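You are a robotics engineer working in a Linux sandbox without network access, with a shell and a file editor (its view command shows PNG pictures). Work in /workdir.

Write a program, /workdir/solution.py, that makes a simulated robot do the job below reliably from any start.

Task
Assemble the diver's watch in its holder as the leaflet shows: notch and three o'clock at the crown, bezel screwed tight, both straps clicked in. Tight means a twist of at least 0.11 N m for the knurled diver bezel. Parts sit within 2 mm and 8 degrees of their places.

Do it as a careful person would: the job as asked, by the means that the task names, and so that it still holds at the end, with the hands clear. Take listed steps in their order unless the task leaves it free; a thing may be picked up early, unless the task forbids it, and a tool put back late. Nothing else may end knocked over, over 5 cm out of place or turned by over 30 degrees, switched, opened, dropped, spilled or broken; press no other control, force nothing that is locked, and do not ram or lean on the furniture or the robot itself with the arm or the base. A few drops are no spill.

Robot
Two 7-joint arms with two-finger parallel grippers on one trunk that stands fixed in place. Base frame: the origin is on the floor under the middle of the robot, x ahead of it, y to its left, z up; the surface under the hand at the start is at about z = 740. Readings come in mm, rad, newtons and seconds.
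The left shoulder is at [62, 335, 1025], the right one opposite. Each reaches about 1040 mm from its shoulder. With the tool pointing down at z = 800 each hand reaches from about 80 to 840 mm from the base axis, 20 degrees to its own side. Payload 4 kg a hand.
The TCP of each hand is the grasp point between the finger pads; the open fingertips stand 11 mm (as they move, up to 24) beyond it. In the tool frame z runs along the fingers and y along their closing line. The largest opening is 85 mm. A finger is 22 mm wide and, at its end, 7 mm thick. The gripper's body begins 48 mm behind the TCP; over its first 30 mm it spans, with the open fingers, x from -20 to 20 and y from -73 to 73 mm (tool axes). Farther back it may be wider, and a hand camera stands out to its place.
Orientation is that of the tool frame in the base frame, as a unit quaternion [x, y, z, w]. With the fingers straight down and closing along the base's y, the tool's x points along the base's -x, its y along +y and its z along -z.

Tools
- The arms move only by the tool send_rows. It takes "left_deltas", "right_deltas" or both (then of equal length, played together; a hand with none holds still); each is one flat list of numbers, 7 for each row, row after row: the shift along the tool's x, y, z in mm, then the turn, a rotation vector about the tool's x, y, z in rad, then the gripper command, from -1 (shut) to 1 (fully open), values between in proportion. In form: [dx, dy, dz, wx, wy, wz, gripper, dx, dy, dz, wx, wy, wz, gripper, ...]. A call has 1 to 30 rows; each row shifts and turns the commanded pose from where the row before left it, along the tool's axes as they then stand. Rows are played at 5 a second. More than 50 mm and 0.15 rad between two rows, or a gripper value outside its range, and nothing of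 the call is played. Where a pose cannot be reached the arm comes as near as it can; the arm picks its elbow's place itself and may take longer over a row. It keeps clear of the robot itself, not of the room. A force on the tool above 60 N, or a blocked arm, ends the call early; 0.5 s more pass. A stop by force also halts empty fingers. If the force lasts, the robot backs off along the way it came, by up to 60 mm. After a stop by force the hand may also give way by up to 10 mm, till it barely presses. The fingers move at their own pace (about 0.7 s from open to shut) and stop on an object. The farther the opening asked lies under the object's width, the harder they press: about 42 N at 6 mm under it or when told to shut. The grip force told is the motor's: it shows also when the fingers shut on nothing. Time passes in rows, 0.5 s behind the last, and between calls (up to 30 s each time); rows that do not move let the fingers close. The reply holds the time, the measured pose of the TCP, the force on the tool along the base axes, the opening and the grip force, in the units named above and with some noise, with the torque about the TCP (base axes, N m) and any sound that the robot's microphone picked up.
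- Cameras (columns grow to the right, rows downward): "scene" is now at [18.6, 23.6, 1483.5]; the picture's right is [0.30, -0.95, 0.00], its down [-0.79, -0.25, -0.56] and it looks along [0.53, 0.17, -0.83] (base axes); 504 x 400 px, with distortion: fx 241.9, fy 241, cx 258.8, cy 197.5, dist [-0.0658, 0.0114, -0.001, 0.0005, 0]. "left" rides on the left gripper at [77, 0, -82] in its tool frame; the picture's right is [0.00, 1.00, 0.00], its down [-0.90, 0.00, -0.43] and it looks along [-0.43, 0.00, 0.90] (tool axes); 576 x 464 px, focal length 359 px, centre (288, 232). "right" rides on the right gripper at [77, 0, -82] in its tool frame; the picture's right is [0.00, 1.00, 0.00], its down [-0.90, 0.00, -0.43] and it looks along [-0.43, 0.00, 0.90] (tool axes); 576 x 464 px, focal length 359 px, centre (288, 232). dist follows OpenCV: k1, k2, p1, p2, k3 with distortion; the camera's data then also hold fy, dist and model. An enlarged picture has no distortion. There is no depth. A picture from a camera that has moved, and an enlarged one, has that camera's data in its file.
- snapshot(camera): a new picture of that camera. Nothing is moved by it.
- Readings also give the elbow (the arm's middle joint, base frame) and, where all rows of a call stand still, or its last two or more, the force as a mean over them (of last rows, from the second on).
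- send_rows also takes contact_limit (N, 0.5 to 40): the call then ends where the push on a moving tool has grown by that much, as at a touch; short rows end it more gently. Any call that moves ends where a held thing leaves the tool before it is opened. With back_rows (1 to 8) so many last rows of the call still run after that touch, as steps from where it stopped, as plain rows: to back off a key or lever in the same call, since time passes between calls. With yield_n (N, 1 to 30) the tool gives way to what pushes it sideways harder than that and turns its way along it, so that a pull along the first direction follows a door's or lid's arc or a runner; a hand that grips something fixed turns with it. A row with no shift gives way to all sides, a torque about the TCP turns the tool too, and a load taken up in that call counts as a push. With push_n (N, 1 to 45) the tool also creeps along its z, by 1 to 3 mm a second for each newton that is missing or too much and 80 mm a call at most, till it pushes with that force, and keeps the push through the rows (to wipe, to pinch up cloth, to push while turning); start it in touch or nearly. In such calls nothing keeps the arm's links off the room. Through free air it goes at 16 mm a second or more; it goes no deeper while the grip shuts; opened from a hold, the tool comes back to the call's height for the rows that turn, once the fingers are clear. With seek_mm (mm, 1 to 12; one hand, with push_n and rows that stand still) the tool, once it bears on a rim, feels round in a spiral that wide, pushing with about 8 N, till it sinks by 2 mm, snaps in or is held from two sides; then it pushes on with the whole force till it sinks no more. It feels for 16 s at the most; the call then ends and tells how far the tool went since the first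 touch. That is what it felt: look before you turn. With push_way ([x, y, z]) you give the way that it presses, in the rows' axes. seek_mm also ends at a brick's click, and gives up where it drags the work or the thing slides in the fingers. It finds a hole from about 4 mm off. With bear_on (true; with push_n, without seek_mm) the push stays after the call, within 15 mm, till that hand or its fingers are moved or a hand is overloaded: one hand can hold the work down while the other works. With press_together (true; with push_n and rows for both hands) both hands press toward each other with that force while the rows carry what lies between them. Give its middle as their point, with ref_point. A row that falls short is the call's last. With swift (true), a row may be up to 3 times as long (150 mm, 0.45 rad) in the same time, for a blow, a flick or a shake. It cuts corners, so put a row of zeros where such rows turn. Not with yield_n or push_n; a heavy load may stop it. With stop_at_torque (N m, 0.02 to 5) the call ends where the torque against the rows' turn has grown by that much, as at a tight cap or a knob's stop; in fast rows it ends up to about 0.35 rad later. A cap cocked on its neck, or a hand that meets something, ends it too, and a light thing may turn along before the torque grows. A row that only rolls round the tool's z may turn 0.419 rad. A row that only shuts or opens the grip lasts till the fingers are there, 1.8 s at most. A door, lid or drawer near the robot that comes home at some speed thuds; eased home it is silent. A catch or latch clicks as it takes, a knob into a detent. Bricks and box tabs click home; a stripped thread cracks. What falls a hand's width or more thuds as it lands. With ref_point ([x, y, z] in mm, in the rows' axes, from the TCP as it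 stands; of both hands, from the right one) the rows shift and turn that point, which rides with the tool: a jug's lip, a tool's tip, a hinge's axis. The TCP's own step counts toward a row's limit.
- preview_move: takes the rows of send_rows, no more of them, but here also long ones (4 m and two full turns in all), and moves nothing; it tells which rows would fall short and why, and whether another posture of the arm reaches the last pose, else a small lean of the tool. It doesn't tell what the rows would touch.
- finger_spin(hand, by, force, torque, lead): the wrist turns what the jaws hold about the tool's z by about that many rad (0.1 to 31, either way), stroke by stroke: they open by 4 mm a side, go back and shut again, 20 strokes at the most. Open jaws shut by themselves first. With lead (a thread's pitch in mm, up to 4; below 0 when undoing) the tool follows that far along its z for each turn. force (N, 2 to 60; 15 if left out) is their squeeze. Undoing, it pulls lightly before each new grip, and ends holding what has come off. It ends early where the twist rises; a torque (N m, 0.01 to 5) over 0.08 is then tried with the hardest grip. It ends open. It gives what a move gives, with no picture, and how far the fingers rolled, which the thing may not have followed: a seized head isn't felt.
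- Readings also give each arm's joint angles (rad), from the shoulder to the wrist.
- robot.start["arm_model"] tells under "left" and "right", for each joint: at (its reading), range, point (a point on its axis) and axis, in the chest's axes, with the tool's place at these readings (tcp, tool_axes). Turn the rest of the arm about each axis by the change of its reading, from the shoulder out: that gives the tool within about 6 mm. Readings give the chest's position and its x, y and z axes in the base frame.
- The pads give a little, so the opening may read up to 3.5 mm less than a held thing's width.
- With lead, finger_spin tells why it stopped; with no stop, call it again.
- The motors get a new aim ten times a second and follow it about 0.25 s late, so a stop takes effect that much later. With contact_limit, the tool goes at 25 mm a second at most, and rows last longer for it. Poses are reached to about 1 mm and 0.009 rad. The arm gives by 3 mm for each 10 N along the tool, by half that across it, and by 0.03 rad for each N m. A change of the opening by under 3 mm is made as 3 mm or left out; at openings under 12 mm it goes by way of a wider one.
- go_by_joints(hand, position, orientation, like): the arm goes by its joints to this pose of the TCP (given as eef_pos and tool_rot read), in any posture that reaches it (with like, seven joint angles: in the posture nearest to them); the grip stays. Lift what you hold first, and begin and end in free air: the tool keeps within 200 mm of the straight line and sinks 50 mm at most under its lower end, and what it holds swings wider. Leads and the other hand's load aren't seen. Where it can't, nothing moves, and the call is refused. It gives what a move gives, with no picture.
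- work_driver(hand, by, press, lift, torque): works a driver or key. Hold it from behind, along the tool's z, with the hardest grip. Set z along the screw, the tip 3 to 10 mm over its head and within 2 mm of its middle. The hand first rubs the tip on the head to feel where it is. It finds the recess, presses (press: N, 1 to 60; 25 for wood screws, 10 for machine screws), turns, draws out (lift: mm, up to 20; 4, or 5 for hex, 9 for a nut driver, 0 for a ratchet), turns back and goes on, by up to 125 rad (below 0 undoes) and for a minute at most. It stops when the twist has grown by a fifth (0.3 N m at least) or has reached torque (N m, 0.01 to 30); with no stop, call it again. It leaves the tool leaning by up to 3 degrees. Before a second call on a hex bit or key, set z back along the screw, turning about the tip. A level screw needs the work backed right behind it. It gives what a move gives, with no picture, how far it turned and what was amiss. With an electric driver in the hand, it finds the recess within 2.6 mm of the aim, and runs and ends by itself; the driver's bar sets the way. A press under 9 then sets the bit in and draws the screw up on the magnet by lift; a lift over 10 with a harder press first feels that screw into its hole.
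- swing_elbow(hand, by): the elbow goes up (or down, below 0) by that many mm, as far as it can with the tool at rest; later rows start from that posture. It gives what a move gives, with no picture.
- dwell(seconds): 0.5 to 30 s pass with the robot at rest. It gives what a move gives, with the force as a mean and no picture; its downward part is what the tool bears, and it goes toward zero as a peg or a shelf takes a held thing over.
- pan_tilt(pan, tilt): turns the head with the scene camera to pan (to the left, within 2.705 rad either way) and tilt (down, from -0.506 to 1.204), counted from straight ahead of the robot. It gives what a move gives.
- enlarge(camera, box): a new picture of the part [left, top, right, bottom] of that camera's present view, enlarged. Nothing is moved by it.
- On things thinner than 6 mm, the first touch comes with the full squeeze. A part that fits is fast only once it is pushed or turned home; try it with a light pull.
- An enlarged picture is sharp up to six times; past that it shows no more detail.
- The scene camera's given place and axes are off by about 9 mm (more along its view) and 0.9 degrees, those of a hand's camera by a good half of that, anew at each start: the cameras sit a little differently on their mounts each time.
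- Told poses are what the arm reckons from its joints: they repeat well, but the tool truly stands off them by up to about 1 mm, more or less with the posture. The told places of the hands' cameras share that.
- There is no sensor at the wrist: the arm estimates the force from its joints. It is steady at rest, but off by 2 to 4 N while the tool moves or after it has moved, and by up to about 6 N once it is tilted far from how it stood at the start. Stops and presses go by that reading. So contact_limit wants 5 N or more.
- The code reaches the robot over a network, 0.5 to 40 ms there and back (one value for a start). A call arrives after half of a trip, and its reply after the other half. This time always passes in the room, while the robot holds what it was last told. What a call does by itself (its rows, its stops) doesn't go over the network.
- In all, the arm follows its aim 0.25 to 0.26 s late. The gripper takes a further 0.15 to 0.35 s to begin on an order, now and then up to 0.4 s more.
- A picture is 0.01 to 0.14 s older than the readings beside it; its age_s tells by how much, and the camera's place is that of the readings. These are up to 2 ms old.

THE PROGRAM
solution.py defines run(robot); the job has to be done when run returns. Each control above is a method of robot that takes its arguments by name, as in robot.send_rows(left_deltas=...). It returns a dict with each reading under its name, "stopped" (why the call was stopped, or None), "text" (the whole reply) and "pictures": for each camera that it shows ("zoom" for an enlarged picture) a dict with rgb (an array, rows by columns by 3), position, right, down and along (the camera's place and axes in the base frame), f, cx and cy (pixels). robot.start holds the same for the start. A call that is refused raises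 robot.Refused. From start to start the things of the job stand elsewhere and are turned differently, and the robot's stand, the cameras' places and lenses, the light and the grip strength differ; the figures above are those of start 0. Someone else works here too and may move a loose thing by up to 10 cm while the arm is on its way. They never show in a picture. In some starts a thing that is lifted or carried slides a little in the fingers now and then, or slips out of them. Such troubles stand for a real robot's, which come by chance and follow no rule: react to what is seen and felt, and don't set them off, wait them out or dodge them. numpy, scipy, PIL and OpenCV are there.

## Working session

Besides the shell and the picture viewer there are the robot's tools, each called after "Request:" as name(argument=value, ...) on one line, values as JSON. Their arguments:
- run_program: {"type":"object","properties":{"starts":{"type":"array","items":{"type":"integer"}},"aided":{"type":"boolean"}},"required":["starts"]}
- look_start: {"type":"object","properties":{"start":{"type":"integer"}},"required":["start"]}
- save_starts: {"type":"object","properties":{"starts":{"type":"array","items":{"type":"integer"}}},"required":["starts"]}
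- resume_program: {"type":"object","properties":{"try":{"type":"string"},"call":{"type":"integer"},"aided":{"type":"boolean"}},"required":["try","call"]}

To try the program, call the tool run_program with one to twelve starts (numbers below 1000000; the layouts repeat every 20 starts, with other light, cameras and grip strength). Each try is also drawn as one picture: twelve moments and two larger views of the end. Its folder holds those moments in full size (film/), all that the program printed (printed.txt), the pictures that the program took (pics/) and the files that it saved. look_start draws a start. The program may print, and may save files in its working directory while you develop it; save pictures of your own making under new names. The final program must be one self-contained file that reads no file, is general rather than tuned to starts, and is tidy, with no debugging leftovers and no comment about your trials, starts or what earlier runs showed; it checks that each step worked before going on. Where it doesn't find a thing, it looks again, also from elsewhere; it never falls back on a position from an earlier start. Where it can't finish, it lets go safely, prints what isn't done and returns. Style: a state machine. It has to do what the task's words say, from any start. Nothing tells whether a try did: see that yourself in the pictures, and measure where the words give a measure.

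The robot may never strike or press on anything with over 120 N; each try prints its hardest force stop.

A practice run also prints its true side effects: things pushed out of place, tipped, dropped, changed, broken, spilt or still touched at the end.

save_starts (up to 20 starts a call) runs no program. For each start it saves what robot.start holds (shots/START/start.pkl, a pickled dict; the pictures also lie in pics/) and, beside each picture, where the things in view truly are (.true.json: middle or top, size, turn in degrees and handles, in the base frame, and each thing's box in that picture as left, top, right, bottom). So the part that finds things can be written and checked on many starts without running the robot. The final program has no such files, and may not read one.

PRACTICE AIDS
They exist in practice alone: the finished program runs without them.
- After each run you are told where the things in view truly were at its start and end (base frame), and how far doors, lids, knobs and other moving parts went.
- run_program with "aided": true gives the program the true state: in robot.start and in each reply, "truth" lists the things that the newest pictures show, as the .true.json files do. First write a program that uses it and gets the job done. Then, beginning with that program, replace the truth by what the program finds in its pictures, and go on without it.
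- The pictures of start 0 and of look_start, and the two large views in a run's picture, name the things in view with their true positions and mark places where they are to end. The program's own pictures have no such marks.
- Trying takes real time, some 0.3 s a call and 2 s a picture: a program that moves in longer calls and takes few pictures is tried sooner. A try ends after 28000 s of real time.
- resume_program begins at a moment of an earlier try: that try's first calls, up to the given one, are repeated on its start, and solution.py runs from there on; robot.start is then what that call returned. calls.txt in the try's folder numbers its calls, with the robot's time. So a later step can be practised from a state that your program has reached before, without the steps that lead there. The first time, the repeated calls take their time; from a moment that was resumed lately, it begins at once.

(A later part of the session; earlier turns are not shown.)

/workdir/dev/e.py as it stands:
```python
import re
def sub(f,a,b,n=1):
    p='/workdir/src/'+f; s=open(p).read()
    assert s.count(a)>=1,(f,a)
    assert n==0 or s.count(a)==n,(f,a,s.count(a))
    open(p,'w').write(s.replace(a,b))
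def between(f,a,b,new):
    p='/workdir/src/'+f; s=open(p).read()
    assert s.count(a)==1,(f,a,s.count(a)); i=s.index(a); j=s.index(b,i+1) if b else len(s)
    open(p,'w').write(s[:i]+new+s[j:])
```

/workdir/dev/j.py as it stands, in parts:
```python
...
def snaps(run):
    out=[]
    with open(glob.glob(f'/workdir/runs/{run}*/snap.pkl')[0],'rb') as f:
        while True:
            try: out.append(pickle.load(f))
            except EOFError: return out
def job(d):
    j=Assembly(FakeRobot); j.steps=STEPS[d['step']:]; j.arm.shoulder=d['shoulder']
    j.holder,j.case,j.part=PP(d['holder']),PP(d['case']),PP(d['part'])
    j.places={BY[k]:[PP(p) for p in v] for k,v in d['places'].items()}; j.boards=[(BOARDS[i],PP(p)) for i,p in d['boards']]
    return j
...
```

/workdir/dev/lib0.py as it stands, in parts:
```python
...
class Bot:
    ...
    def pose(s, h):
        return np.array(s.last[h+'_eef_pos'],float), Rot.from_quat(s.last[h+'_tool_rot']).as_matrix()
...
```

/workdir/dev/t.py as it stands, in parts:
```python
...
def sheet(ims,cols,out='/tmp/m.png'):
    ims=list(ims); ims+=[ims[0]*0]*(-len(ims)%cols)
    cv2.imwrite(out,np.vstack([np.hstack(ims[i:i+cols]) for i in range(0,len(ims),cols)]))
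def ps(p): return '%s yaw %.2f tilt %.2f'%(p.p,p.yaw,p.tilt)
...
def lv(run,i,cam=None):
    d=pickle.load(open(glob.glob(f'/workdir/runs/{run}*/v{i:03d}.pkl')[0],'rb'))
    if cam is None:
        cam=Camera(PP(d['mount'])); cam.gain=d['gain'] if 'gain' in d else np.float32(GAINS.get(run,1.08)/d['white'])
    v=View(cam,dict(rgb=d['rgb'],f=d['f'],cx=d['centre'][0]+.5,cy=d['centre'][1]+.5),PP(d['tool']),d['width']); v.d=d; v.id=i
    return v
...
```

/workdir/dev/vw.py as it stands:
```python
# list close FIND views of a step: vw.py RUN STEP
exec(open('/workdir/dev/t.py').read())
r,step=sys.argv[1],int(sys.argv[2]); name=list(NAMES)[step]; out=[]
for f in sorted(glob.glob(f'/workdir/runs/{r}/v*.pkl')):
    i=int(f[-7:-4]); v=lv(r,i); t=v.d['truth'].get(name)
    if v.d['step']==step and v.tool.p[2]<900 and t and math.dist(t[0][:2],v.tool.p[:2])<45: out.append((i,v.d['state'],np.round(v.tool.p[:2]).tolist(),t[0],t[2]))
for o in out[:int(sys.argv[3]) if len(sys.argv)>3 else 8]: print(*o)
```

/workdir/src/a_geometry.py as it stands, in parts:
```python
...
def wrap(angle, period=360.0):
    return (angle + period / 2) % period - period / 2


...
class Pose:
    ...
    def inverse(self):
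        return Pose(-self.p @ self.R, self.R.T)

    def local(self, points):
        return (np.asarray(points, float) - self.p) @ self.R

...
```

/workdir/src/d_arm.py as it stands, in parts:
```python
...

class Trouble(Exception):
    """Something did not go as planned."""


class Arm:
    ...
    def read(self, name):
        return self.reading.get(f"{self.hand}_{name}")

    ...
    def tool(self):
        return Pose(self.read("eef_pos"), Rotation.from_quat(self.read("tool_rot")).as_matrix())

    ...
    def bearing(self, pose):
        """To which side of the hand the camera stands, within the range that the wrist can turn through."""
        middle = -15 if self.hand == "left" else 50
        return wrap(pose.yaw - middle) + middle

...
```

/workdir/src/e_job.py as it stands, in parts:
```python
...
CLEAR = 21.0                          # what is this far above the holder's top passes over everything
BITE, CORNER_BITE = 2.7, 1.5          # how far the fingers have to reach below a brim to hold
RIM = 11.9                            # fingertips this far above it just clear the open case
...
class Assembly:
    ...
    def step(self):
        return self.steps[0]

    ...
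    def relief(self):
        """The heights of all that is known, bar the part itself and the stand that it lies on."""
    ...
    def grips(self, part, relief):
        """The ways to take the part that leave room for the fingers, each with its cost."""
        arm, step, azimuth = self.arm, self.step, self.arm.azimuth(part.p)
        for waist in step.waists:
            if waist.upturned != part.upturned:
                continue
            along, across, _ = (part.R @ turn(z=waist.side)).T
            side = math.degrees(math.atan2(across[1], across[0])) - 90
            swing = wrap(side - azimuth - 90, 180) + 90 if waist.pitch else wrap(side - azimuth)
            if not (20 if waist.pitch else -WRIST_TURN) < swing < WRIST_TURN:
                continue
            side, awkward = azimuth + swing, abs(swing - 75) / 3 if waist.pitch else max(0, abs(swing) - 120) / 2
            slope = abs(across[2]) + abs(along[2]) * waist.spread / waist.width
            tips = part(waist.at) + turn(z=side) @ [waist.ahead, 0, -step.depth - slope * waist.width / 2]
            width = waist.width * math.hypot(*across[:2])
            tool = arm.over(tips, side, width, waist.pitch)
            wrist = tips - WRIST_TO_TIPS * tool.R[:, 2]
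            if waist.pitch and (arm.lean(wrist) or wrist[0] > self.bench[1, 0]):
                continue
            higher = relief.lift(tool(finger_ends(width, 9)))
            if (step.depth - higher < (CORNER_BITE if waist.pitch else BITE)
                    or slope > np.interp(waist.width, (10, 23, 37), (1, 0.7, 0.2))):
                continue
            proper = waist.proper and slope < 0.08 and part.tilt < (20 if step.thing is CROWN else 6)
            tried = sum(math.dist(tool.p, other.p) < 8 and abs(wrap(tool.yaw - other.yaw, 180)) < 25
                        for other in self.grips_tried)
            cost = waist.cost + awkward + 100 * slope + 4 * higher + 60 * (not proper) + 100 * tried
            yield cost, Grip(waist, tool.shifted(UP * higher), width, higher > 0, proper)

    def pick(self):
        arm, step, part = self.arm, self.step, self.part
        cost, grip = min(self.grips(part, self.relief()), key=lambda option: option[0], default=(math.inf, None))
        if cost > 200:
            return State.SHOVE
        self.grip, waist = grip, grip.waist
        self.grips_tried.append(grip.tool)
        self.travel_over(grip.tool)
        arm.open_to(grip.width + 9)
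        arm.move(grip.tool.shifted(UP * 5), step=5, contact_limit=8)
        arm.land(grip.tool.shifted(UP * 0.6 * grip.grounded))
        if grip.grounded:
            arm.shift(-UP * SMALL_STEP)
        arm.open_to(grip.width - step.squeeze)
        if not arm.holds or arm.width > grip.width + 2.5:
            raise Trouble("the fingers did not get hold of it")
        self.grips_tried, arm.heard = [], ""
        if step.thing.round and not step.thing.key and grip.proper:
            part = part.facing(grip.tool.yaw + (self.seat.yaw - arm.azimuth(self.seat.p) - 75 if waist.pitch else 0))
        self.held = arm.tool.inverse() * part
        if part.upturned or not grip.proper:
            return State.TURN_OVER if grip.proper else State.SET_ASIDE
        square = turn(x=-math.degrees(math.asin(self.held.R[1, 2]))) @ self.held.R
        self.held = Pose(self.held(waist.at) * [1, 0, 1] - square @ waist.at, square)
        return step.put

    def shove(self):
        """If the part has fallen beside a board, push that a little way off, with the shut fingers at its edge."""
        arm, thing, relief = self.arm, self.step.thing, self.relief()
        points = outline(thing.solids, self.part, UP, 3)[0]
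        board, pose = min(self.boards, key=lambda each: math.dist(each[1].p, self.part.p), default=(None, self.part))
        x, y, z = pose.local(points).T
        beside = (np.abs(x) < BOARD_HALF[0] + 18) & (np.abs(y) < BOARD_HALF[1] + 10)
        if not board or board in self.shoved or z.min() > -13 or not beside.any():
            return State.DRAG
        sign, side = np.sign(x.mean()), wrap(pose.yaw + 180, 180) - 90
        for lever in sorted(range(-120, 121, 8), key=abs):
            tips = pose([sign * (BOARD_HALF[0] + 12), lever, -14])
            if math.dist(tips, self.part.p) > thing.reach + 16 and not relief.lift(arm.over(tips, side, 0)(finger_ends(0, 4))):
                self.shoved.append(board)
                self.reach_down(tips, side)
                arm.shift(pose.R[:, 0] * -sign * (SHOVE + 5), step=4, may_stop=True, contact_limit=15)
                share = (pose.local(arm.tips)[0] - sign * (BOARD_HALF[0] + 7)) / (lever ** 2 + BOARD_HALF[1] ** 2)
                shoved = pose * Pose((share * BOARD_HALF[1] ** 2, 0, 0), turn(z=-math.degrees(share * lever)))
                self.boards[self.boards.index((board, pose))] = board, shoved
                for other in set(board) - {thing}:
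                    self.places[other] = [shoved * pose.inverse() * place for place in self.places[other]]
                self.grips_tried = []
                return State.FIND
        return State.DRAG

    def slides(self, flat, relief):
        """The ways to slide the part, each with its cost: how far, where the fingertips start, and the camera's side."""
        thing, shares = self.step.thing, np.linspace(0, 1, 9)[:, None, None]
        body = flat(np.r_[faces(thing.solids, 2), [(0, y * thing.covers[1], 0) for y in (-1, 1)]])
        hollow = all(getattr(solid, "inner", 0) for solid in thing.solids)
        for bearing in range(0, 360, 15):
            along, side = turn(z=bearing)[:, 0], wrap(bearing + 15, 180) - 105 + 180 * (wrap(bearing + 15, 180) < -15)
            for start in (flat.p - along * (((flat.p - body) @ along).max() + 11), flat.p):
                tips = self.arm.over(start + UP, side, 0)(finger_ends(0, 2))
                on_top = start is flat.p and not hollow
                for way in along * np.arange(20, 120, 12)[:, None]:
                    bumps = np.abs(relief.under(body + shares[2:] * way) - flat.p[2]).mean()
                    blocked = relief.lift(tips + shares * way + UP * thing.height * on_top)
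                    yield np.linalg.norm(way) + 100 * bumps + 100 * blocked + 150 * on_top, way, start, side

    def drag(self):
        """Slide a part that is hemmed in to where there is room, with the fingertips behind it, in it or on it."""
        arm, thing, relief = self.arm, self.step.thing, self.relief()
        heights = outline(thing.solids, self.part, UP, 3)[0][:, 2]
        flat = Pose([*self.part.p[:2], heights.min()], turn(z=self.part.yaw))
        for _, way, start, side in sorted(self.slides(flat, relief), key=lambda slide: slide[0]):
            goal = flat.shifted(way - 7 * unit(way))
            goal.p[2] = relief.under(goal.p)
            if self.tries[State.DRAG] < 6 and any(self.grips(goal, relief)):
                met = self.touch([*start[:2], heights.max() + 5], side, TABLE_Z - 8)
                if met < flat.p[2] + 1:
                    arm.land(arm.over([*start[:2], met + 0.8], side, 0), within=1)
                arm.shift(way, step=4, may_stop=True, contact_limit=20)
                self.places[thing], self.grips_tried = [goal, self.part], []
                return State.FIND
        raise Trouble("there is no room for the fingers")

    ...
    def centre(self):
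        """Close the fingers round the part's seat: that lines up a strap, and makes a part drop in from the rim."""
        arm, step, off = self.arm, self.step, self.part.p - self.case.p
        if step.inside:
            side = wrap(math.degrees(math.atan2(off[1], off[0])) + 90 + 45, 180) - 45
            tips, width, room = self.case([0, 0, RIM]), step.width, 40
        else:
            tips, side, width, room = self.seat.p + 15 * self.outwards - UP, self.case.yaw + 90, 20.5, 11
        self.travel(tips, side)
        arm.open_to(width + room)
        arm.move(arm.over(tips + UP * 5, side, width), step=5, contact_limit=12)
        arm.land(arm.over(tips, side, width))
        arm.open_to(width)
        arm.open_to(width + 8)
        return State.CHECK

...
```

```bash
cd /workdir; python3 - <<'E'
exec(open('dev/e.py').read())
J='e_job.py'
sub(J,"sign, side = np.sign(x.mean()), wrap(pose.yaw + 180, 180) - 90","sign, side = np.sign(x.mean()), closing_along(pose.yaw)")
sub(J,"wrap(bearing + 15, 180) - 105 + 180 * (wrap(bearing + 15, 180) < -15)","closing_along(bearing)")
sub(J,"side = wrap(math.degrees(math.atan2(off[1], off[0])) + 90 + 45, 180) - 45","side = closing_along(math.degrees(math.atan2(off[1], off[0])))")
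sub('d_arm.py','''class Trouble(Exception):''','''def closing_along(bearing):
    """To which side the camera stands when the fingers close along a bearing."""
    return wrap(bearing + 115, 180) - 25


class Trouble(Exception):''')
E
cat > /tmp/q.py <<'E'
exec(open('/workdir/dev/j.py').read())
class Stop(Exception): pass
for run in ('064_start142','064_start143','064_start144','064_start145','064_start147','062_start126','062_start131'):
  seen=[]
  for d in [s for s in snaps(run) if s['state']=='DRAG']:
    j=job(d)
    if any(math.dist(j.part.p,q)<3 for q in seen): continue
    seen.append(j.part.p); r=j.relief(); t=time.time()
    g=sorted(j.grips(j.part,r),key=lambda o:o[0])
    msg=f"{run[-3:]} {j.step.thing.name} {ps(j.holder.inverse()*j.part)} grips {len(g)}"
    if g: print(msg,'best %.0f'%g[0][0],g[0][1].waist.at,'side %.0f'%g[0][1].tool.yaw); continue
    def rd(tips,side): print(msg,'SHOVE at',j.holder.local(tips),'side %.0f'%side); raise Stop
    def tc(above,side,low): print(msg,'DRAG from',j.holder.local(above)-j.holder.local(j.part.p),'side %.0f'%side,end=' '); return 1e3
    def sh(way,**k): print('way',way@j.holder.R,'%.1fs'%(time.time()-t)); raise Stop
    j.reach_down=rd; j.touch=tc; j.arm.shift=sh
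    try: j.shove(); j.drag()
    except Stop: pass
    except Trouble as e: print(msg,e)
E
python3 /tmp/q.py
```

```text
142 crystal [-32.68 -79.23 -24.  ] yaw -2.66 tilt 0.00 grips 0 SHOVE at [ -47.36 -120.8   -19.  ] side -3
142 short strap [ 30.44  46.36 -13.38] yaw 16.10 tilt 15.10 grips 0 SHOVE at [ 57.8  -52.81 -19.  ] side 15
142 short strap [17.3  84.35  1.2 ] yaw 1.74 tilt 16.80 grips 2 best 109 (0, 40, 3.4) side 2
142 short strap [ 17.37  69.19 -15.22] yaw -0.88 tilt 17.60 grips 2 best 109 (0, 40, 3.4) side -1
142 short strap [ 17.44  83.28 -18.35] yaw -1.21 tilt 15.76 grips 0 SHOVE at [ 57.8  -52.81 -19.  ] side 15
142 short strap [ 18.49  68.21 -20.21] yaw 0.28 tilt 5.91 grips 0 SHOVE at [ 57.8  -52.81 -19.  ] side 15
143 short strap [ 66.69 -13.49 -16.82] yaw -11.32 tilt 29.49 grips 0 SHOVE at [ 69.72  50.81 -19.  ] side -12
143 short strap [ 57.    -2.25 -16.16] yaw -24.93 tilt 5.09 grips 0 DRAG from [ 0.    0.   10.32] side 0 way [80.    0.04  0.  ] 0.3s
143 short strap [ 56.29   4.49 -16.6 ] yaw -24.25 tilt 4.35 grips 0 DRAG from [ 0.    0.   10.12] side 0 way [80.    0.04  0.  ] 0.3s
143 short strap [ 58.61   4.99 -20.54] yaw -16.78 tilt 16.29 grips 0 SHOVE at [ 46.32 -58.71 -19.  ] side -12
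144 dial ring [-66.52  89.99 -24.  ] yaw 12.50 tilt 0.00 grips 5 best 49 (0, 0, 2) side 73
145 crystal [-43.04 -39.86 -15.  ] yaw 5.25 tilt 0.00 grips 2 best 60 (0, 0, 2.65) side 110
145 crystal [-36.91 -38.06 -15.25] yaw 5.22 tilt 5.27 grips 1 best 72 (0, 0, 2.65) side 125
145 crystal [-22.98 -54.03 -15.95] yaw 5.25 tilt 24.84 grips 0 SHOVE at [-38.23  55.07 -19.  ] side 5
145 crystal [-25.28 -75.9  -24.  ] yaw 5.19 tilt 0.00 grips 0 SHOVE at [-38.23  55.07 -19.  ] side 5
145 crystal [-26.39 -75.98 -28.31] yaw 5.43 tilt 20.09 grips 0 SHOVE at [-38.23  55.07 -19.  ] side 5
147 long strap [ 73.23 -56.54 -18.13] yaw 14.05 tilt 22.30 grips 0 SHOVE at [ 34.97  50.78 -19.  ] side 18
147 long strap [ 77.21 -72.17 -28.91] yaw 16.50 tilt 14.91 grips 0 SHOVE at [ 49.54   5.04 -19.  ] side 18
```

```bash
cd /workdir; python3 - <<'E'
exec(open('dev/e.py').read())
J='e_job.py'
sub(J,"for lever in sorted(range(-120, 121, 8), key=abs):","for lever in sorted(range(-128, 129, 8), key=lambda lever: abs(lever) + 100 * (lever * y.mean() < 0)):")
sub(J,'''            if (step.depth - higher < (CORNER_BITE if waist.pitch else BITE)
                    or slope > np.interp(waist.width, (10, 23, 37), (1, 0.7, 0.2))):
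                continue
''','''            if step.depth - higher < LEAST_BITE or slope > np.interp(waist.width, (10, 23, 37), (1, 0.7, 0.2)):
                continue
            awkward += 110 * (step.depth - higher < BITE and not waist.pitch)
''')
sub(J,"BITE, CORNER_BITE = 2.7, 1.5          # how far the fingers have to reach below a brim to hold","BITE, LEAST_BITE = 2.7, 1.5           # how far the fingers should reach below a brim, and have to")
sub(J,"        if cost > 200:\n","        if cost > 200 - 30 * len(self.grips_tried):\n")
E
python3 /tmp/q.py | cut -c1-170; dev/build.sh "_stress(drops=2, only=(7,8))"
```

```text
142 crystal [-32.68 -79.23 -24.  ] yaw -2.66 tilt 0.00 grips 6 best 113 (0, 0, 2.65) side -93
142 short strap [ 30.44  46.36 -13.38] yaw 16.10 tilt 15.10 grips 0 SHOVE at [ 57.8  -52.81 -19.  ] side 15
142 short strap [17.3  84.35  1.2 ] yaw 1.74 tilt 16.80 grips 2 best 109 (0, 40, 3.4) side 2
142 short strap [ 17.37  69.19 -15.22] yaw -0.88 tilt 17.60 grips 2 best 109 (0, 40, 3.4) side -1
142 short strap [ 17.44  83.28 -18.35] yaw -1.21 tilt 15.76 grips 1 best 229 (0, 40, 3.4) side -1
142 short strap [ 18.49  68.21 -20.21] yaw 0.28 tilt 5.91 grips 1 best 204 (0, 47, 3.4) side 0
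143 short strap [ 66.69 -13.49 -16.82] yaw -11.32 tilt 29.49 grips 0 SHOVE at [ 42.98 -74.36 -19.  ] side -12
143 short strap [ 57.    -2.25 -16.16] yaw -24.93 tilt 5.09 grips 0 DRAG from [ 0.    0.   10.32] side 0 way [80.    0.04  0.  ] 0.3s
143 short strap [ 56.29   4.49 -16.6 ] yaw -24.25 tilt 4.35 grips 0 DRAG from [ 0.    0.   10.12] side 0 way [80.    0.04  0.  ] 0.3s
143 short strap [ 58.61   4.99 -20.54] yaw -16.78 tilt 16.29 grips 0 SHOVE at [ 46.32 -58.71 -19.  ] side -12
144 dial ring [-66.52  89.99 -24.  ] yaw 12.50 tilt 0.00 grips 87 best 49 (0, 0, 2) side 73
145 crystal [-43.04 -39.86 -15.  ] yaw 5.25 tilt 0.00 grips 22 best 60 (0, 0, 2.65) side 110
145 crystal [-36.91 -38.06 -15.25] yaw 5.22 tilt 5.27 grips 9 best 72 (0, 0, 2.65) side 125
145 crystal [-22.98 -54.03 -15.95] yaw 5.25 tilt 24.84 grips 0 SHOVE at [-24.31 -96.29 -19.  ] side 5
145 crystal [-25.28 -75.9  -24.  ] yaw 5.19 tilt 0.00 grips 1 best 113 (0, 0, 2.65) side -85
145 crystal [-26.39 -75.98 -28.31] yaw 5.43 tilt 20.09 grips 0 SHOVE at [-38.23  55.07 -19.  ] side 5
147 long strap [ 73.23 -56.54 -18.13] yaw 14.05 tilt 22.30 grips 0 SHOVE at [ 34.97  50.78 -19.  ] side 18
147 long strap [ 77.21 -72.17 -28.91] yaw 16.50 tilt 14.91 grips 0 SHOVE at [ 49.54   5.04 -19.  ] side 18
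2067 solution.py
```

```bash
cd /workdir; python3 - <<'E'
exec(open('dev/e.py').read())
sub('e_job.py',"and any(self.grips(goal, relief)):","and any(cost < 100 for cost, _ in self.grips(goal, relief)):")
E
dev/build.sh "_stress(drops=2, only=(7,8))"
```

```text
2067 solution.py
```

Request:
run_program(starts=[142,143,147,148,149,150], aided=true)

```text
start 142: the program ran to its end; ended at 1563 s after 1069 calls; force stops 0; side effects: none; picture: runs/065_start142/film.png
truly, at the start (base frame, mm): steel diver case middle [537.0, 247.0, 765.0], turned -93.0 degrees; notched casing ring middle [502.0, 323.0, 761.0], turned -93.0 degrees; blue dial movement middle [444.0, 251.0, 763.0], turned -93.0 degrees; stemmed diver crown middle [571.0, 79.0, 763.0], turned -74.0 degrees; orange dial ring middle [393.0, 328.0, 760.0], turned -93.0 degrees; thick diver crystal middle [354.0, 255.0, 761.0], turned -93.0 degrees; knurled diver bezel middle [592.0, 4.0, 763.0], turned -74.0 degrees; short diver strap middle [440.0, 35.0, 762.0], turned -74.0 degrees; long diver strap middle [457.0, -35.0, 761.0], turned -74.0 degrees; case parts board middle [451.0, 287.0, 750.0], turned -93.0 degrees; strap parts board middle [491.0, 12.0, 752.0], turned -74.0 degrees; clock battery middle [407.0, -227.0, 761.0], turned -90.0 degrees; rubber shaft washer middle [407.0, -305.0, 760.0], turned -90.0 degrees; washer board middle [407.0, -315.0, 750.0], turned -90.0 degrees; brass shaft washer middle [407.0, -360.0, 760.0], turned -90.0 degrees
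truly, at the end (base frame, mm): steel diver case middle [519.0, 155.0, 770.0], turned -92.0 degrees; notched casing ring middle [519.0, 155.0, 768.0], turned -94.0 degrees; blue dial movement middle [519.0, 155.0, 769.0], turned -94.0 degrees; stemmed diver crown middle [518.0, 135.0, 768.0], turned -90.0 degrees; orange dial ring middle [519.0, 156.0, 773.0], turned -92.0 degrees; thick diver crystal middle [519.0, 156.0, 775.0], turned -92.0 degrees; knurled diver bezel middle [519.0, 155.0, 775.0], turned -117.0 degrees; short diver strap middle [587.0, 155.0, 769.0], turned 91.0 degrees; long diver strap middle [456.0, -37.0, 761.0], turned -75.0 degrees; strap parts board middle [490.0, 9.0, 752.0], turned -75.0 degrees; case parts board middle [451.0, 287.0, 750.0], turned -93.0 degrees; knurled shaft nut middle [407.0, -415.0, 762.0], turned -90.0 degrees; brass shaft washer middle [407.0, -360.0, 760.0], turned -90.0 degrees; leaflet middle [836.0, 73.0, 873.0], turned -101.0 degrees; rubber shaft washer middle [407.0, -305.0, 760.0], turned -90.0 degrees; washer board middle [407.0, -315.0, 750.0], turned -90.0 degrees
LAY_ON, short strap: dropped on purpose
LAY_ON, short strap: dropped on purpose
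CLICK, short strap: it does not click in
CLICK, short strap: stopped in row 3 (left hand): the arm was blocked (hand on something outside); the commanded pose is now the measured one
CHECK, short strap: it lies askew
LAY_ON, short strap: it catches on the case
CLICK, short strap: stopped in row 3 (left hand): the arm was blocked (hand on something outside); the commanded pose is now the measured one
CLICK, short strap: stopped in row 3 (left hand): the arm was blocked (hand on something outside); the commanded pose is now the measured one
CHECK, short strap: it lies askew
CLICK, short strap: stopped in row 3 (left hand): the arm was blocked (hand on something outside); the commanded pose is now the measured one
Not done: short strap, long strap

start 143: the program ran to its end; ended at 1561 s after 739 calls; force stops 0; side effects: none; picture: runs/065_start143/film.png
truly, at the start (base frame, mm): steel diver case middle [619.0, 285.0, 765.0], turned -96.0 degrees; notched casing ring middle [588.0, 362.0, 761.0], turned -96.0 degrees; blue dial movement middle [526.0, 294.0, 763.0], turned -96.0 degrees; stemmed diver crown middle [608.0, 32.0, 763.0], turned -101.0 degrees; orange dial ring middle [479.0, 373.0, 760.0], turned -96.0 degrees; thick diver crystal middle [437.0, 303.0, 761.0], turned -96.0 degrees; knurled diver bezel middle [592.0, -44.0, 763.0], turned -101.0 degrees; short diver strap middle [472.0, 54.0, 762.0], turned -101.0 degrees; long diver strap middle [455.0, -16.0, 761.0], turned -101.0 degrees; strap parts board middle [506.0, 10.0, 752.0], turned -101.0 degrees; clock battery middle [407.0, -227.0, 761.0], turned -90.0 degrees; case parts board middle [535.0, 330.0, 750.0], turned -96.0 degrees; rubber shaft washer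 middle [407.0, -305.0, 760.0], turned -90.0 degrees; washer board middle [407.0, -315.0, 750.0], turned -90.0 degrees
truly, at the end (base frame, mm): steel diver case middle [519.0, 155.0, 770.0], turned -90.0 degrees; notched casing ring middle [518.0, 155.0, 768.0], turned -90.0 degrees; blue dial movement middle [519.0, 155.0, 769.0], turned -91.0 degrees; stemmed diver crown middle [519.0, 134.0, 768.0], turned -90.0 degrees; orange dial ring middle [519.0, 155.0, 773.0], turned -92.0 degrees; thick diver crystal middle [518.0, 155.0, 775.0], turned -92.0 degrees; knurled diver bezel middle [519.0, 155.0, 775.0], turned -120.0 degrees; short diver strap middle [531.0, 24.0, 743.0], turned -95.0 degrees; long diver strap middle [451.0, -91.0, 761.0], turned -100.0 degrees; strap parts board middle [501.0, -70.0, 752.0], turned -100.0 degrees; knurled shaft nut middle [407.0, -415.0, 762.0], turned -90.0 degrees; brass shaft washer middle [407.0, -360.0, 760.0], turned -90.0 degrees; rubber shaft washer middle [407.0, -305.0, 760.0], turned -90.0 degrees; washer board middle [407.0, -315.0, 750.0], turned -90.0 degrees; clock battery middle [407.0, -227.0, 761.0], turned -90.0 degrees; case parts board middle [535.0, 330.0, 750.0], turned -96.0 degrees
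LAY_ON, short strap: dropped on purpose
PICK, short strap: something is in the way of the hand
PICK, short strap: something is in the way of the hand
LAY_ON, short strap: dropped on purpose
DRAG, short strap: there is no room for the fingers
DRAG, short strap: there is no room for the fingers
DRAG, short strap: there is no room for the fingers
DRAG, short strap: there is no room for the fingers
DRAG, short strap: there is no room for the fingers
DRAG, short strap: there is no room for the fingers
DRAG, short strap: there is no room for the fingers
DRAG, short strap: there is no room for the fingers
Not done: short strap, long strap

start 147: the program ran to its end; ended at 1350 s after 857 calls; force stops 0; side effects: none; picture: runs/065_start147/film.png
truly, at the start (base frame, mm): steel diver case middle [613.0, 391.0, 765.0], turned -81.0 degrees; notched casing ring middle [564.0, 458.0, 761.0], turned -81.0 degrees; blue dial movement middle [521.0, 376.0, 763.0], turned -81.0 degrees; orange dial ring middle [455.0, 441.0, 760.0], turned -81.0 degrees; thick diver crystal middle [432.0, 362.0, 761.0], turned -81.0 degrees; knurled diver bezel middle [646.0, 116.0, 763.0], turned -72.0 degrees; short diver strap middle [493.0, 141.0, 762.0], turned -72.0 degrees; long diver strap middle [513.0, 72.0, 761.0], turned -72.0 degrees; case parts board middle [520.0, 412.0, 750.0], turned -81.0 degrees; wooden clock case middle [579.0, -415.0, 751.0], turned -90.0 degrees; knurled shaft nut middle [407.0, -315.0, 762.0], turned -90.0 degrees; brass shaft washer middle [407.0, -260.0, 760.0], turned -90.0 degrees; leaflet middle [814.0, -415.0, 873.0], turned -90.0 degrees; blue dial pan middle [570.0, -230.0, 760.0], turned -90.0 degrees; dial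 rest middle [570.0, -230.0, 746.0], turned -90.0 degrees; rubber shaft washer middle [407.0, -205.0, 760.0], turned -90.0 degrees
truly, at the end (base frame, mm): steel diver case middle [520.0, 256.0, 770.0], turned -90.0 degrees; notched casing ring middle [520.0, 256.0, 768.0], turned -91.0 degrees; blue dial movement middle [521.0, 256.0, 769.0], turned -91.0 degrees; stemmed diver crown middle [520.0, 236.0, 768.0], turned -89.0 degrees; orange dial ring middle [520.0, 256.0, 773.0], turned -92.0 degrees; thick diver crystal middle [520.0, 256.0, 775.0], turned -92.0 degrees; knurled diver bezel middle [520.0, 256.0, 775.0], turned -125.0 degrees; short diver strap middle [589.0, 257.0, 769.0], turned -89.0 degrees; long diver strap middle [439.0, 257.0, 768.0], turned -91.0 degrees; case parts board middle [520.0, 412.0, 750.0], turned -81.0 degrees; strap parts board middle [547.0, 97.0, 752.0], turned -79.0 degrees; wooden clock case middle [579.0, -415.0, 751.0], turned -90.0 degrees; knurled shaft nut middle [407.0, -315.0, 762.0], turned -90.0 degrees; brass shaft washer middle [407.0, -260.0, 760.0], turned -90.0 degrees; blue dial pan middle [570.0, -230.0, 760.0], turned -90.0 degrees; dial rest middle [570.0, -230.0, 746.0], turned -90.0 degrees
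LAY_ON, short strap: dropped on purpose
LAY_ON, short strap: dropped on purpose
LAY_ON, long strap: dropped on purpose
LAY_ON, long strap: dropped on purpose
The watch is assembled.

start 148: the program ran to its end; ended at 1323 s after 793 calls; force stops 0; side effects: none; picture: runs/065_start148/film.png
truly, at the start (base frame, mm): steel diver case middle [664.0, 270.0, 765.0], turned -90.0 degrees; notched casing ring middle [627.0, 344.0, 761.0], turned -90.0 degrees; blue dial movement middle [571.0, 270.0, 763.0], turned -90.0 degrees; stemmed diver crown middle [694.0, -19.0, 763.0], turned -113.0 degrees; orange dial ring middle [517.0, 344.0, 760.0], turned -90.0 degrees; thick diver crystal middle [481.0, 270.0, 761.0], turned -90.0 degrees; knurled diver bezel middle [663.0, -90.0, 763.0], turned -113.0 degrees; short diver strap middle [565.0, 31.0, 762.0], turned -113.0 degrees; long diver strap middle [534.0, -34.0, 761.0], turned -113.0 degrees; case parts board middle [577.0, 306.0, 750.0], turned -90.0 degrees; clock battery middle [507.0, -227.0, 761.0], turned -90.0 degrees; strap parts board middle [590.0, -19.0, 752.0], turned -113.0 degrees; rubber shaft washer middle [507.0, -305.0, 760.0], turned -90.0 degrees; washer board middle [507.0, -315.0, 750.0], turned -90.0 degrees; brass shaft washer middle [507.0, -360.0, 760.0], turned -90.0 degrees
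truly, at the end (base frame, mm): steel diver case middle [620.0, 156.0, 770.0], turned -90.0 degrees; notched casing ring middle [620.0, 156.0, 768.0], turned -91.0 degrees; blue dial movement middle [620.0, 156.0, 769.0], turned -91.0 degrees; stemmed diver crown middle [620.0, 136.0, 768.0], turned -91.0 degrees; orange dial ring middle [620.0, 156.0, 773.0], turned -91.0 degrees; thick diver crystal middle [620.0, 156.0, 775.0], turned -92.0 degrees; knurled diver bezel middle [620.0, 156.0, 775.0], turned 155.0 degrees; short diver strap middle [689.0, 156.0, 769.0], turned -90.0 degrees; long diver strap middle [538.0, 157.0, 768.0], turned -91.0 degrees; case parts board middle [577.0, 306.0, 750.0], turned -90.0 degrees; strap parts board middle [579.0, -45.0, 752.0], turned -114.0 degrees; knurled shaft nut middle [507.0, -415.0, 762.0], turned -90.0 degrees; brass shaft washer middle [507.0, -360.0, 760.0], turned -90.0 degrees; rubber shaft washer middle [507.0, -305.0, 760.0], turned -90.0 degrees; washer board middle [507.0, -315.0, 750.0], turned -90.0 degrees; clock battery middle [507.0, -227.0, 761.0], turned -90.0 degrees
LAY_ON, short strap: dropped on purpose
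LAY_ON, short strap: dropped on purpose
LAY_ON, long strap: dropped on purpose
PICK, long strap: the fingers did not get hold of it
PICK, long strap: stopped in row 8 (left hand): the force on the tool changed by as much as was asked; the commanded pose now lies on the row's line, as far along as the tool got
LAY_ON, long strap: dropped on purpose
The watch is assembled.

start 149: the program ran to its end; ended at 1819 s after 1160 calls; force stops 0; side effects: none; picture: runs/065_start149/film.png
truly, at the start (base frame, mm): steel diver case middle [500.0, 236.0, 765.0], turned -120.0 degrees; notched casing ring middle [504.0, 319.0, 761.0], turned -120.0 degrees; blue dial movement middle [420.0, 283.0, 763.0], turned -120.0 degrees; stemmed diver crown middle [543.0, 83.0, 763.0], turned -81.0 degrees; orange dial ring middle [409.0, 374.0, 760.0], turned -120.0 degrees; knurled diver bezel middle [555.0, 6.0, 763.0], turned -81.0 degrees; short diver strap middle [408.0, 56.0, 762.0], turned -81.0 degrees; long diver strap middle [416.0, -15.0, 761.0], turned -81.0 degrees; case parts board middle [442.0, 311.0, 750.0], turned -120.0 degrees; strap parts board middle [455.0, 27.0, 752.0], turned -81.0 degrees; leaflet middle [730.0, 239.0, 873.0], turned -85.0 degrees; clock battery middle [307.0, -227.0, 761.0], turned -90.0 degrees; rubber shaft washer middle [307.0, -305.0, 760.0], turned -90.0 degrees; washer board middle [307.0, -315.0, 750.0], turned -90.0 degrees; blue dial pan middle [470.0, -330.0, 760.0], turned -90.0 degrees; dial rest middle [470.0, -330.0, 746.0], turned -90.0 degrees
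truly, at the end (base frame, mm): steel diver case middle [420.0, 156.0, 770.0], turned -90.0 degrees; notched casing ring middle [420.0, 156.0, 768.0], turned -90.0 degrees; blue dial movement middle [420.0, 156.0, 769.0], turned -90.0 degrees; stemmed diver crown middle [420.0, 136.0, 768.0], turned -89.0 degrees; orange dial ring middle [420.0, 156.0, 773.0], turned -109.0 degrees; thick diver crystal middle [420.0, 156.0, 775.0], turned -94.0 degrees; knurled diver bezel middle [420.0, 156.0, 775.0], turned -117.0 degrees; short diver strap middle [489.0, 156.0, 769.0], turned -91.0 degrees; long diver strap middle [338.0, 156.0, 768.0], turned -90.0 degrees; strap parts board middle [456.0, 26.0, 752.0], turned -81.0 degrees; case parts board middle [442.0, 311.0, 750.0], turned -120.0 degrees; knurled shaft nut middle [307.0, -415.0, 762.0], turned -90.0 degrees; brass shaft washer middle [307.0, -360.0, 760.0], turned -90.0 degrees; rubber shaft washer middle [307.0, -305.0, 760.0], turned -90.0 degrees; blue dial pan middle [470.0, -330.0, 760.0], turned -90.0 degrees; washer board middle [307.0, -315.0, 750.0], turned -90.0 degrees
LAY_ON, short strap: dropped on purpose
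LAY_ON, short strap: dropped on purpose
LAY_ON, long strap: dropped on purpose
LAY_ON, long strap: dropped on purpose
CHECK, long strap: it lies askew
CHECK, long strap: it lies askew
The watch is assembled.

start 150: the program ran to its end; ended at 1213 s after 639 calls; force stops 0; side effects: none; picture: runs/065_start150/film.png
truly, at the start (base frame, mm): steel diver case middle [679.0, 284.0, 765.0], turned -94.0 degrees; notched casing ring middle [647.0, 361.0, 761.0], turned -94.0 degrees; blue dial movement middle [586.0, 291.0, 763.0], turned -94.0 degrees; stemmed diver crown middle [692.0, 59.0, 763.0], turned -81.0 degrees; orange dial ring middle [537.0, 369.0, 760.0], turned -94.0 degrees; thick diver crystal middle [497.0, 298.0, 761.0], turned -94.0 degrees; knurled diver bezel middle [703.0, -18.0, 763.0], turned -81.0 degrees; short diver strap middle [557.0, 33.0, 762.0], turned -81.0 degrees; long diver strap middle [565.0, -39.0, 761.0], turned -81.0 degrees; clock battery middle [457.0, -227.0, 761.0], turned -90.0 degrees; strap parts board middle [604.0, 3.0, 752.0], turned -81.0 degrees; rubber shaft washer middle [457.0, -305.0, 760.0], turned -90.0 degrees; case parts board middle [594.0, 327.0, 750.0], turned -94.0 degrees; washer board middle [457.0, -315.0, 750.0], turned -90.0 degrees; brass shaft washer middle [457.0, -360.0, 760.0], turned -90.0 degrees; blue dial pan middle [620.0, -330.0, 760.0], turned -90.0 degrees
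truly, at the end (base frame, mm): steel diver case middle [569.0, 155.0, 770.0], turned -90.0 degrees; notched casing ring middle [568.0, 155.0, 768.0], turned -89.0 degrees; blue dial movement middle [568.0, 155.0, 769.0], turned -91.0 degrees; stemmed diver crown middle [569.0, 134.0, 768.0], turned -93.0 degrees; orange dial ring middle [569.0, 155.0, 773.0], turned -91.0 degrees; thick diver crystal middle [569.0, 155.0, 775.0], turned -91.0 degrees; knurled diver bezel middle [569.0, 155.0, 775.0], turned -175.0 degrees; short diver strap middle [554.0, -40.0, 761.0], turned -100.0 degrees; long diver strap middle [580.0, -114.0, 761.0], turned -65.0 degrees; strap parts board middle [606.0, -66.0, 752.0], turned -64.0 degrees; clock battery middle [457.0, -227.0, 761.0], turned -90.0 degrees; knurled shaft nut middle [457.0, -415.0, 762.0], turned -90.0 degrees; brass shaft washer middle [457.0, -360.0, 760.0], turned -90.0 degrees; rubber shaft washer middle [457.0, -305.0, 760.0], turned -90.0 degrees; washer board middle [457.0, -315.0, 750.0], turned -90.0 degrees; blue dial pan middle [620.0, -330.0, 760.0], turned -90.0 degrees
LAY_ON, short strap: dropped on purpose
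PICK, short strap: stopped in row 8 (left hand): the force on the tool changed by as much as was asked; the commanded pose now lies on the row's line, as far along as the tool got
PICK, short strap: the fingers did not get hold of it
DRAG, short strap: there is no room for the fingers
DRAG, short strap: there is no room for the fingers
DRAG, short strap: there is no room for the fingers
DRAG, short strap: there is no room for the fingers
DRAG, short strap: there is no room for the fingers
DRAG, short strap: there is no room for the fingers
Not done: short strap, long strap
```

```bash
cd /workdir; cat > dev/story.sh <<'E'
#!/bin/bash
# story.sh RUN PARTWORD [n]: states, and the last true pose of the part before each
awk -v W="$2" '/DROP|FLIP/{p=1} $0 ~ "T .*" W {t=$0; sub(/.*T [a-z ]*/,"",t)} /T strap parts board|T case parts board/{b=$0; sub(/.*board /,"",b)} /grip of/{g=$0; sub(/ *grip of /,"",g); sub(/grounded.*/,"",g)} p&&/^(PICK|SHOVE|DRAG|SET_ASIDE|STIR|CLICK|TURN_OVER|CENTRE)/{print $1, "c" $(NF-6), "true", t; next} p&&/DROP|TROUBLE/{print substr($0,1,90)} p&&/grip of/{print "      ", g}' runs/$1/log.txt | head -${3:-30} | cut -c1-150
E
chmod +x dev/story.sh; for s in 142 143 150; do echo == $s; dev/story.sh 065_start$s "short diver" 27; done
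```

```text
== 142
  DROP at row 6 of 8
  TROUBLE Trouble('dropped on purpose')
PICK c468 true [556.0, 114.0, 751.0] 102.0 170 [744.0, 757.0]
       4 part [555.4  113.93 749.29] yaw -77.6 tilt 8.1 cost 86 side 12 tips [11.46  3.05 -0.78] w 21.7 pitch 0.0 
SET_ASIDE c475 true [556.0, 113.0, 751.0] 102.0 166 [744.0, 758.0]
PICK c491 true [521.0, 41.0, 751.0] 103.0 179 [748.0, 755.0]
       8 part [521.25  41.59 748.51] yaw -77.0 tilt 0.0 cost 8 side 13 tips [-24.85  -5.72   0.  ] w 23.4 pitch 0.0 
  DROP at row 2 of 6
  TROUBLE Trouble('dropped on purpose')
PICK c522 true [560.0, 113.0, 751.0] 101.0 168 [744.0, 758.0]
       5 part [559.47 113.12 750.28] yaw -79.4 tilt 9.1 cost 84 side 11 tips [11.48  2.77 -1.77] w 21.7 pitch 0.0 
SET_ASIDE c529 true [559.0, 112.0, 751.0] 99.0 166 [743.0, 759.0]
PICK c546 true [519.0, 40.0, 751.0] 100.0 179 [748.0, 755.0]
       8 part [517.78  39.75 748.51] yaw -80.4 tilt 0.0 cost 8 side 10 tips [-25.14  -4.27   0.  ] w 23.4 pitch 0.0 
CENTRE c588 true [587.0, 155.0, 769.0] 90.0 179 [765.0, 772.0]
CLICK c603 true [587.0, 154.0, 769.0] 90.0 179 [765.0, 772.0]
  TROUBLE Trouble('it does not click in')
PICK c637 true [587.0, 155.0, 769.0] 91.0 179 [765.0, 772.0]
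       7 part [587.34 154.98 768.02] yaw -89.3 tilt 2.5 cost 1 side 1 tips [-25.62  -0.34  -3.16] w 23.4 pitch 0.0 
CLICK c694 true [588.0, 155.0, 769.0] 89.0 179 [765.0, 772.0]
  TROUBLE Trouble('stopped in row 3 (left hand): the arm was blocked (hand on something ou
  TROUBLE Trouble('it lies askew')
PICK c744 true [589.0, 155.0, 769.0] 88.0 179 [765.0, 772.0]
       7 part [589.19 155.59 768.15] yaw -92.2 tilt 1.8 cost 1 side -2 tips [-25.57   1.02  -2.88] w 23.4 pitch 0.0 
  TROUBLE Trouble('it catches on the case')
CENTRE c830 true [588.0, 158.0, 769.0] 93.0 179 [765.0, 772.0]
CLICK c848 true [588.0, 156.0, 769.0] 90.0 179 [765.0, 772.0]
== 143
  DROP at row 1 of 7
  TROUBLE Trouble('dropped on purpose')
PICK c498 true [500.0, 83.0, 752.0] -100.0 0 [749.0, 754.0]
       9 part [499.79  82.63 748.91] yaw -99.7 tilt 0.0 cost 8 side -10 tips [-25.13   4.32   0.  ] w 23.4 pitch 0.0 
  TROUBLE Trouble('something is in the way of the hand')
PICK c511 true [500.0, 83.0, 752.0] -100.0 0 [749.0, 754.0]
       9 part [500.34  82.59 748.91] yaw -99.7 tilt 0.0 cost 9 side -10 tips [-13.8    2.36   0.  ] w 22.9 pitch 0.0 
  TROUBLE Trouble('something is in the way of the hand')
PICK c524 true [500.0, 83.0, 752.0] -100.0 0 [749.0, 754.0]
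       9 part [499.83  82.67 748.91] yaw -99.7 tilt 0.0 cost 9 side -10 tips [-37.45   6.42   0.  ] w 22.9 pitch 0.0 
  DROP at row 0 of 5
  TROUBLE Trouble('dropped on purpose')
PICK c555 true [520.0, 90.0, 749.0] -94.0 25 [740.0, 759.0]
SHOVE c555 true [520.0, 90.0, 749.0] -94.0 25 [740.0, 759.0]
PICK c564 true [513.0, 73.0, 749.0] -87.0 21 [740.0, 758.0]
SHOVE c564 true [513.0, 73.0, 749.0] -87.0 21 [740.0, 758.0]
DRAG c564 true [513.0, 73.0, 749.0] -87.0 21 [740.0, 758.0]
       9 part [512.75  72.26 745.99] yaw -86.8 tilt 20.0 cost 8 side 3 tips [ -3.81 -13.94   2.92] w 23.4 pitch 0.0 
PICK c589 true [519.0, 67.0, 752.0] 174.0 90 [740.0, 764.0]
SHOVE c589 true [519.0, 67.0, 752.0] 174.0 90 [740.0, 764.0]
DRAG c589 true [519.0, 67.0, 752.0] 174.0 90 [740.0, 764.0]
       9 part [532.84  67.99 764.78] yaw -88.1 tilt 77.6 cost 8 side 2 tips [-25.49 -61.85 -15.87] w 23.4 pitch 0.0 
PICK c621 true [521.0, 6.0, 750.0] -100.0 43 [740.0, 760.0]
SHOVE c621 true [521.0, 6.0, 750.0] -100.0 43 [740.0, 760.0]
DRAG c621 true [521.0, 6.0, 750.0] -100.0 43 [740.0, 760.0]
       5 part [520.56   3.75 748.31] yaw -100.4 tilt 33.0 cost 10 side -10 tips [52.53 94.76 -8.4 ] w 22.5 pitch 0.0 
PICK c642 true [522.0, 10.0, 748.0] -99.0 28 [740.0, 757.0]
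== 150
  DROP at row 0 of 7
  TROUBLE Trouble('dropped on purpose')
PICK c415 true [560.0, 44.0, 759.0] -82.0 44 [749.0, 770.0]
       4 part [559.77  42.16 757.96] yaw -82.4 tilt 43.7 cost 139 side 8 tips [11.47  4.1  -8.65] w 15.9 pitch 0.0 
  TROUBLE Trouble("stopped in row 8 (left hand): the force on the tool changed by as much 
PICK c428 true [560.0, 44.0, 759.0] -81.0 43 [749.0, 769.0]
       5 part [560.16  42.44 757.7 ] yaw -81.6 tilt 43.1 cost 154 side 8 tips [23.34  5.97 -8.39] w 15.1 pitch 0.0 
  TROUBLE Trouble('the fingers did not get hold of it')
PICK c447 true [559.0, 44.0, 761.0] -171.0 90 [749.0, 773.0]
SHOVE c447 true [559.0, 44.0, 761.0] -171.0 90 [749.0, 773.0]
DRAG c447 true [559.0, 44.0, 761.0] -171.0 90 [749.0, 773.0]
       7 part [559.94  48.07 771.22] yaw -71.2 tilt 71.4 cost 8 side 19 tips [-33.34 -17.4  -21.9 ] w 23.4 pitch 0.0 
PICK c480 true [559.0, 44.0, 761.0] -171.0 90 [749.0, 773.0]
SHOVE c480 true [559.0, 44.0, 761.0] -171.0 90 [749.0, 773.0]
DRAG c480 true [559.0, 44.0, 761.0] -171.0 90 [749.0, 773.0]
       9 part [564.44  48.72 780.64] yaw -91.3 tilt 69.5 cost 8 side -1 tips [-25.49 -96.42 -13.33] w 23.4 pitch 0.0 
PICK c516 true [556.0, -45.0, 761.0] -101.0 70 [749.0, 774.0]
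SHOVE c516 true [556.0, -45.0, 761.0] -101.0 70 [749.0, 774.0]
DRAG c516 true [556.0, -45.0, 761.0] -101.0 70 [749.0, 774.0]
       9 part [555.73 -47.34 759.82] yaw -102.4 tilt 70.3 cost 8 side -12 tips [-31.4   16.75   7.5 ] w 23.4 pitch 0.0 
PICK c539 true [554.0, -40.0, 761.0] -102.0 69 [749.0, 773.0]
SHOVE c539 true [554.0, -40.0, 761.0] -102.0 69 [749.0, 773.0]
DRAG c539 true [554.0, -40.0, 761.0] -102.0 69 [749.0, 773.0]
       9 part [553.78 -42.72 760.22] yaw -101.5 tilt 68.8 cost 8 side -12 tips [-34.18  14.29   7.1 ] w 23.4 pitch 0.0 
PICK c568 true [554.0, -40.0, 761.0] -101.0 65 [749.0, 773.0]
SHOVE c568 true [554.0, -40.0, 761.0] -101.0 65 [749.0, 773.0]
DRAG c568 true [554.0, -40.0, 761.0] -101.0 65 [749.0, 773.0]
```

```bash
cd /workdir; for r in 065_start142 065_start143 065_start150; do echo $r; python3 dev/vw.py $r 7 12; done; python3 dev/vw.py 065_start149 8 12
```

```text
065_start142
57 FIND [439.0, 38.0] [440.0, 35.0, 762.0] 0
65 FIND [554.0, 116.0] [556.0, 114.0, 751.0] 170
67 FIND [520.0, 43.0] [521.0, 41.0, 751.0] 179
75 FIND [556.0, 115.0] [560.0, 113.0, 751.0] 168
77 FIND [520.0, 42.0] [519.0, 40.0, 751.0] 179
78 LAY_ON [564.0, 156.0] [590.0, 155.0, 788.0] 179
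79 LAY_ON [563.0, 155.0] [589.0, 154.0, 775.0] 179
81 CHECK [553.0, 155.0] [587.0, 155.0, 769.0] 179
83 CHECK [553.0, 156.0] [587.0, 154.0, 769.0] 179
85 FIND [587.0, 155.0] [587.0, 155.0, 769.0] 179
86 LAY_ON [564.0, 155.0] [588.0, 154.0, 787.0] 179
88 CHECK [553.0, 155.0] [588.0, 154.0, 769.0] 179
065_start143
57 FIND [472.0, 54.0] [472.0, 54.0, 762.0] 0
65 FIND [499.0, 84.0] [500.0, 83.0, 752.0] 0
67 FIND [500.0, 82.0] [500.0, 83.0, 752.0] 0
69 FIND [500.0, 82.0] [500.0, 83.0, 752.0] 0
77 FIND [518.0, 94.0] [520.0, 90.0, 749.0] 25
79 FIND [521.0, 91.0] [513.0, 73.0, 749.0] 21
80 FIND [488.0, 97.0] [519.0, 67.0, 752.0] 90
81 FIND [534.0, 59.0] [519.0, 67.0, 752.0] 90
83 FIND [532.0, 7.0] [521.0, 6.0, 750.0] 43
87 FIND [520.0, 5.0] [522.0, 10.0, 748.0] 28
91 FIND [522.0, 10.0] [527.0, 18.0, 743.0] 0
95 FIND [527.0, 18.0] [531.0, 24.0, 743.0] 0
065_start150
57 FIND [556.0, 34.0] [557.0, 33.0, 762.0] 0
65 FIND [560.0, 46.0] [560.0, 44.0, 759.0] 44
67 FIND [560.0, 45.0] [560.0, 44.0, 759.0] 43
69 FIND [560.0, 46.0] [559.0, 44.0, 761.0] 90
71 FIND [551.0, 39.0] [559.0, 44.0, 761.0] 90
73 FIND [564.0, -48.0] [556.0, -45.0, 761.0] 70
75 FIND [549.0, -36.0] [554.0, -40.0, 761.0] 69
77 FIND [544.0, -34.0] [554.0, -40.0, 761.0] 65
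79 FIND [544.0, -34.0] [554.0, -40.0, 761.0] 62
81 FIND [555.0, -39.0] [554.0, -40.0, 761.0] 62
83 FIND [555.0, -39.0] [554.0, -40.0, 761.0] 62
85 FIND [554.0, -40.0] [554.0, -40.0, 761.0] 62
141 FIND [417.0, -14.0] [417.0, -15.0, 761.0] 0
149 FIND [353.0, 123.0] [350.0, 120.0, 746.0] 22
151 FIND [326.0, 222.0] [326.0, 221.0, 742.0] 0
159 FIND [351.0, 195.0] [338.0, 197.0, 746.0] 4
161 FIND [483.0, 56.0] [484.0, 53.0, 751.0] 0
162 LAY_ON [377.0, 154.0] [338.0, 155.0, 788.0] 0
164 CHECK [381.0, 154.0] [340.0, 155.0, 769.0] 1
166 FIND [341.0, 155.0] [340.0, 155.0, 769.0] 1
167 LAY_ON [377.0, 156.0] [337.0, 158.0, 790.0] 1
169 CHECK [381.0, 156.0] [340.0, 159.0, 769.0] 1
175 CHECK [380.0, 154.0] [340.0, 158.0, 769.0] 1
177 FIND [340.0, 154.0] [340.0, 158.0, 769.0] 1
```

```bash
cd /workdir; python3 - <<'E'
exec(open('/workdir/dev/t.py').read())
L=[('065_start142',57),('065_start142',67),('065_start142',78),('065_start143',65),('065_start143',81),('065_start150',65),('065_start150',69),('065_start150',79)]
ims=[]
for r,i in L:
    v=lv(r,i); im=cv2.resize(v.raw[...,::-1].copy(),(480,387)); cv2.putText(im,f'{r[-3:]} {i}',(5,16),0,0.55,(0,255,255),1); ims.append(im)
sheet(ims,4)
E
grep -n "^PICK short strap  call 498" -A12 runs/065_start143/log.txt | cut -c1-150
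```

```text
1028:PICK short strap  call 498 t 658 cpu 97 w 85.2/0.0 
1029-    grip of 9 part [499.79  82.63 748.91] yaw -99.7 tilt 0.0 cost 8 side -10 tips [-25.13   4.32   0.  ] w 23.4 pitch 0.0 grounded True proper Tr
1030-    land 1 [0.18 0.38 3.37] yaw -0.24 F [-1.8  0.7  4.5]
1031-  TROUBLE Trouble('something is in the way of the hand')
1032-RECOVER short strap  call 502 t 694 cpu 97 w 32.4/0.1 
1033-FIND short strap  call 507 t 703 cpu 97 w 85.2/0.0 
1034-    fit short strap [66, 67] [ 72.17 -19.51 -13.61] yaw -9.7 tilt 0.2 met 0.56 moved [-0.28  0.17  0.09] [-0.03  0.15  0.02]
1035-    fit short strap [66, 67] [ 72.19 -19.5  -13.63] yaw -9.7 tilt 0.1 met 0.56 moved [-0.33 -0.13  0.93] [-7.95  0.04  0.03]
1036-    fit short strap [66, 67] [ 72.14 -19.98 -14.27] yaw -9.4 tilt 3.5 met 0.46 moved [-0.53  0.23  2.62] [-7.75 16.57  0.51]
1037-    fit short strap [66, 67] [ 72.17 -19.51 -13.61] yaw -9.7 tilt 0.2 met 0.56 moved [-0.09  1.09  0.61] [7.93 0.18 0.03]
1038-    fit short strap [66, 67] [ 72.25 -19.71 -14.3 ] yaw -9.7 tilt 0.0 met 0.47 moved [ 0.11 -0.18  0.  ] [ 0.   -0.    0.02]
1039-PICK short strap  call 511 t 706 cpu 136 w 85.2/0.1 
1040-    grip of 9 part [500.34  82.59 748.91] yaw -99.7 tilt 0.0 cost 9 side -10 tips [-13.8    2.36   0.  ] w 22.9 pitch 0.0 grounded True proper Tr
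```

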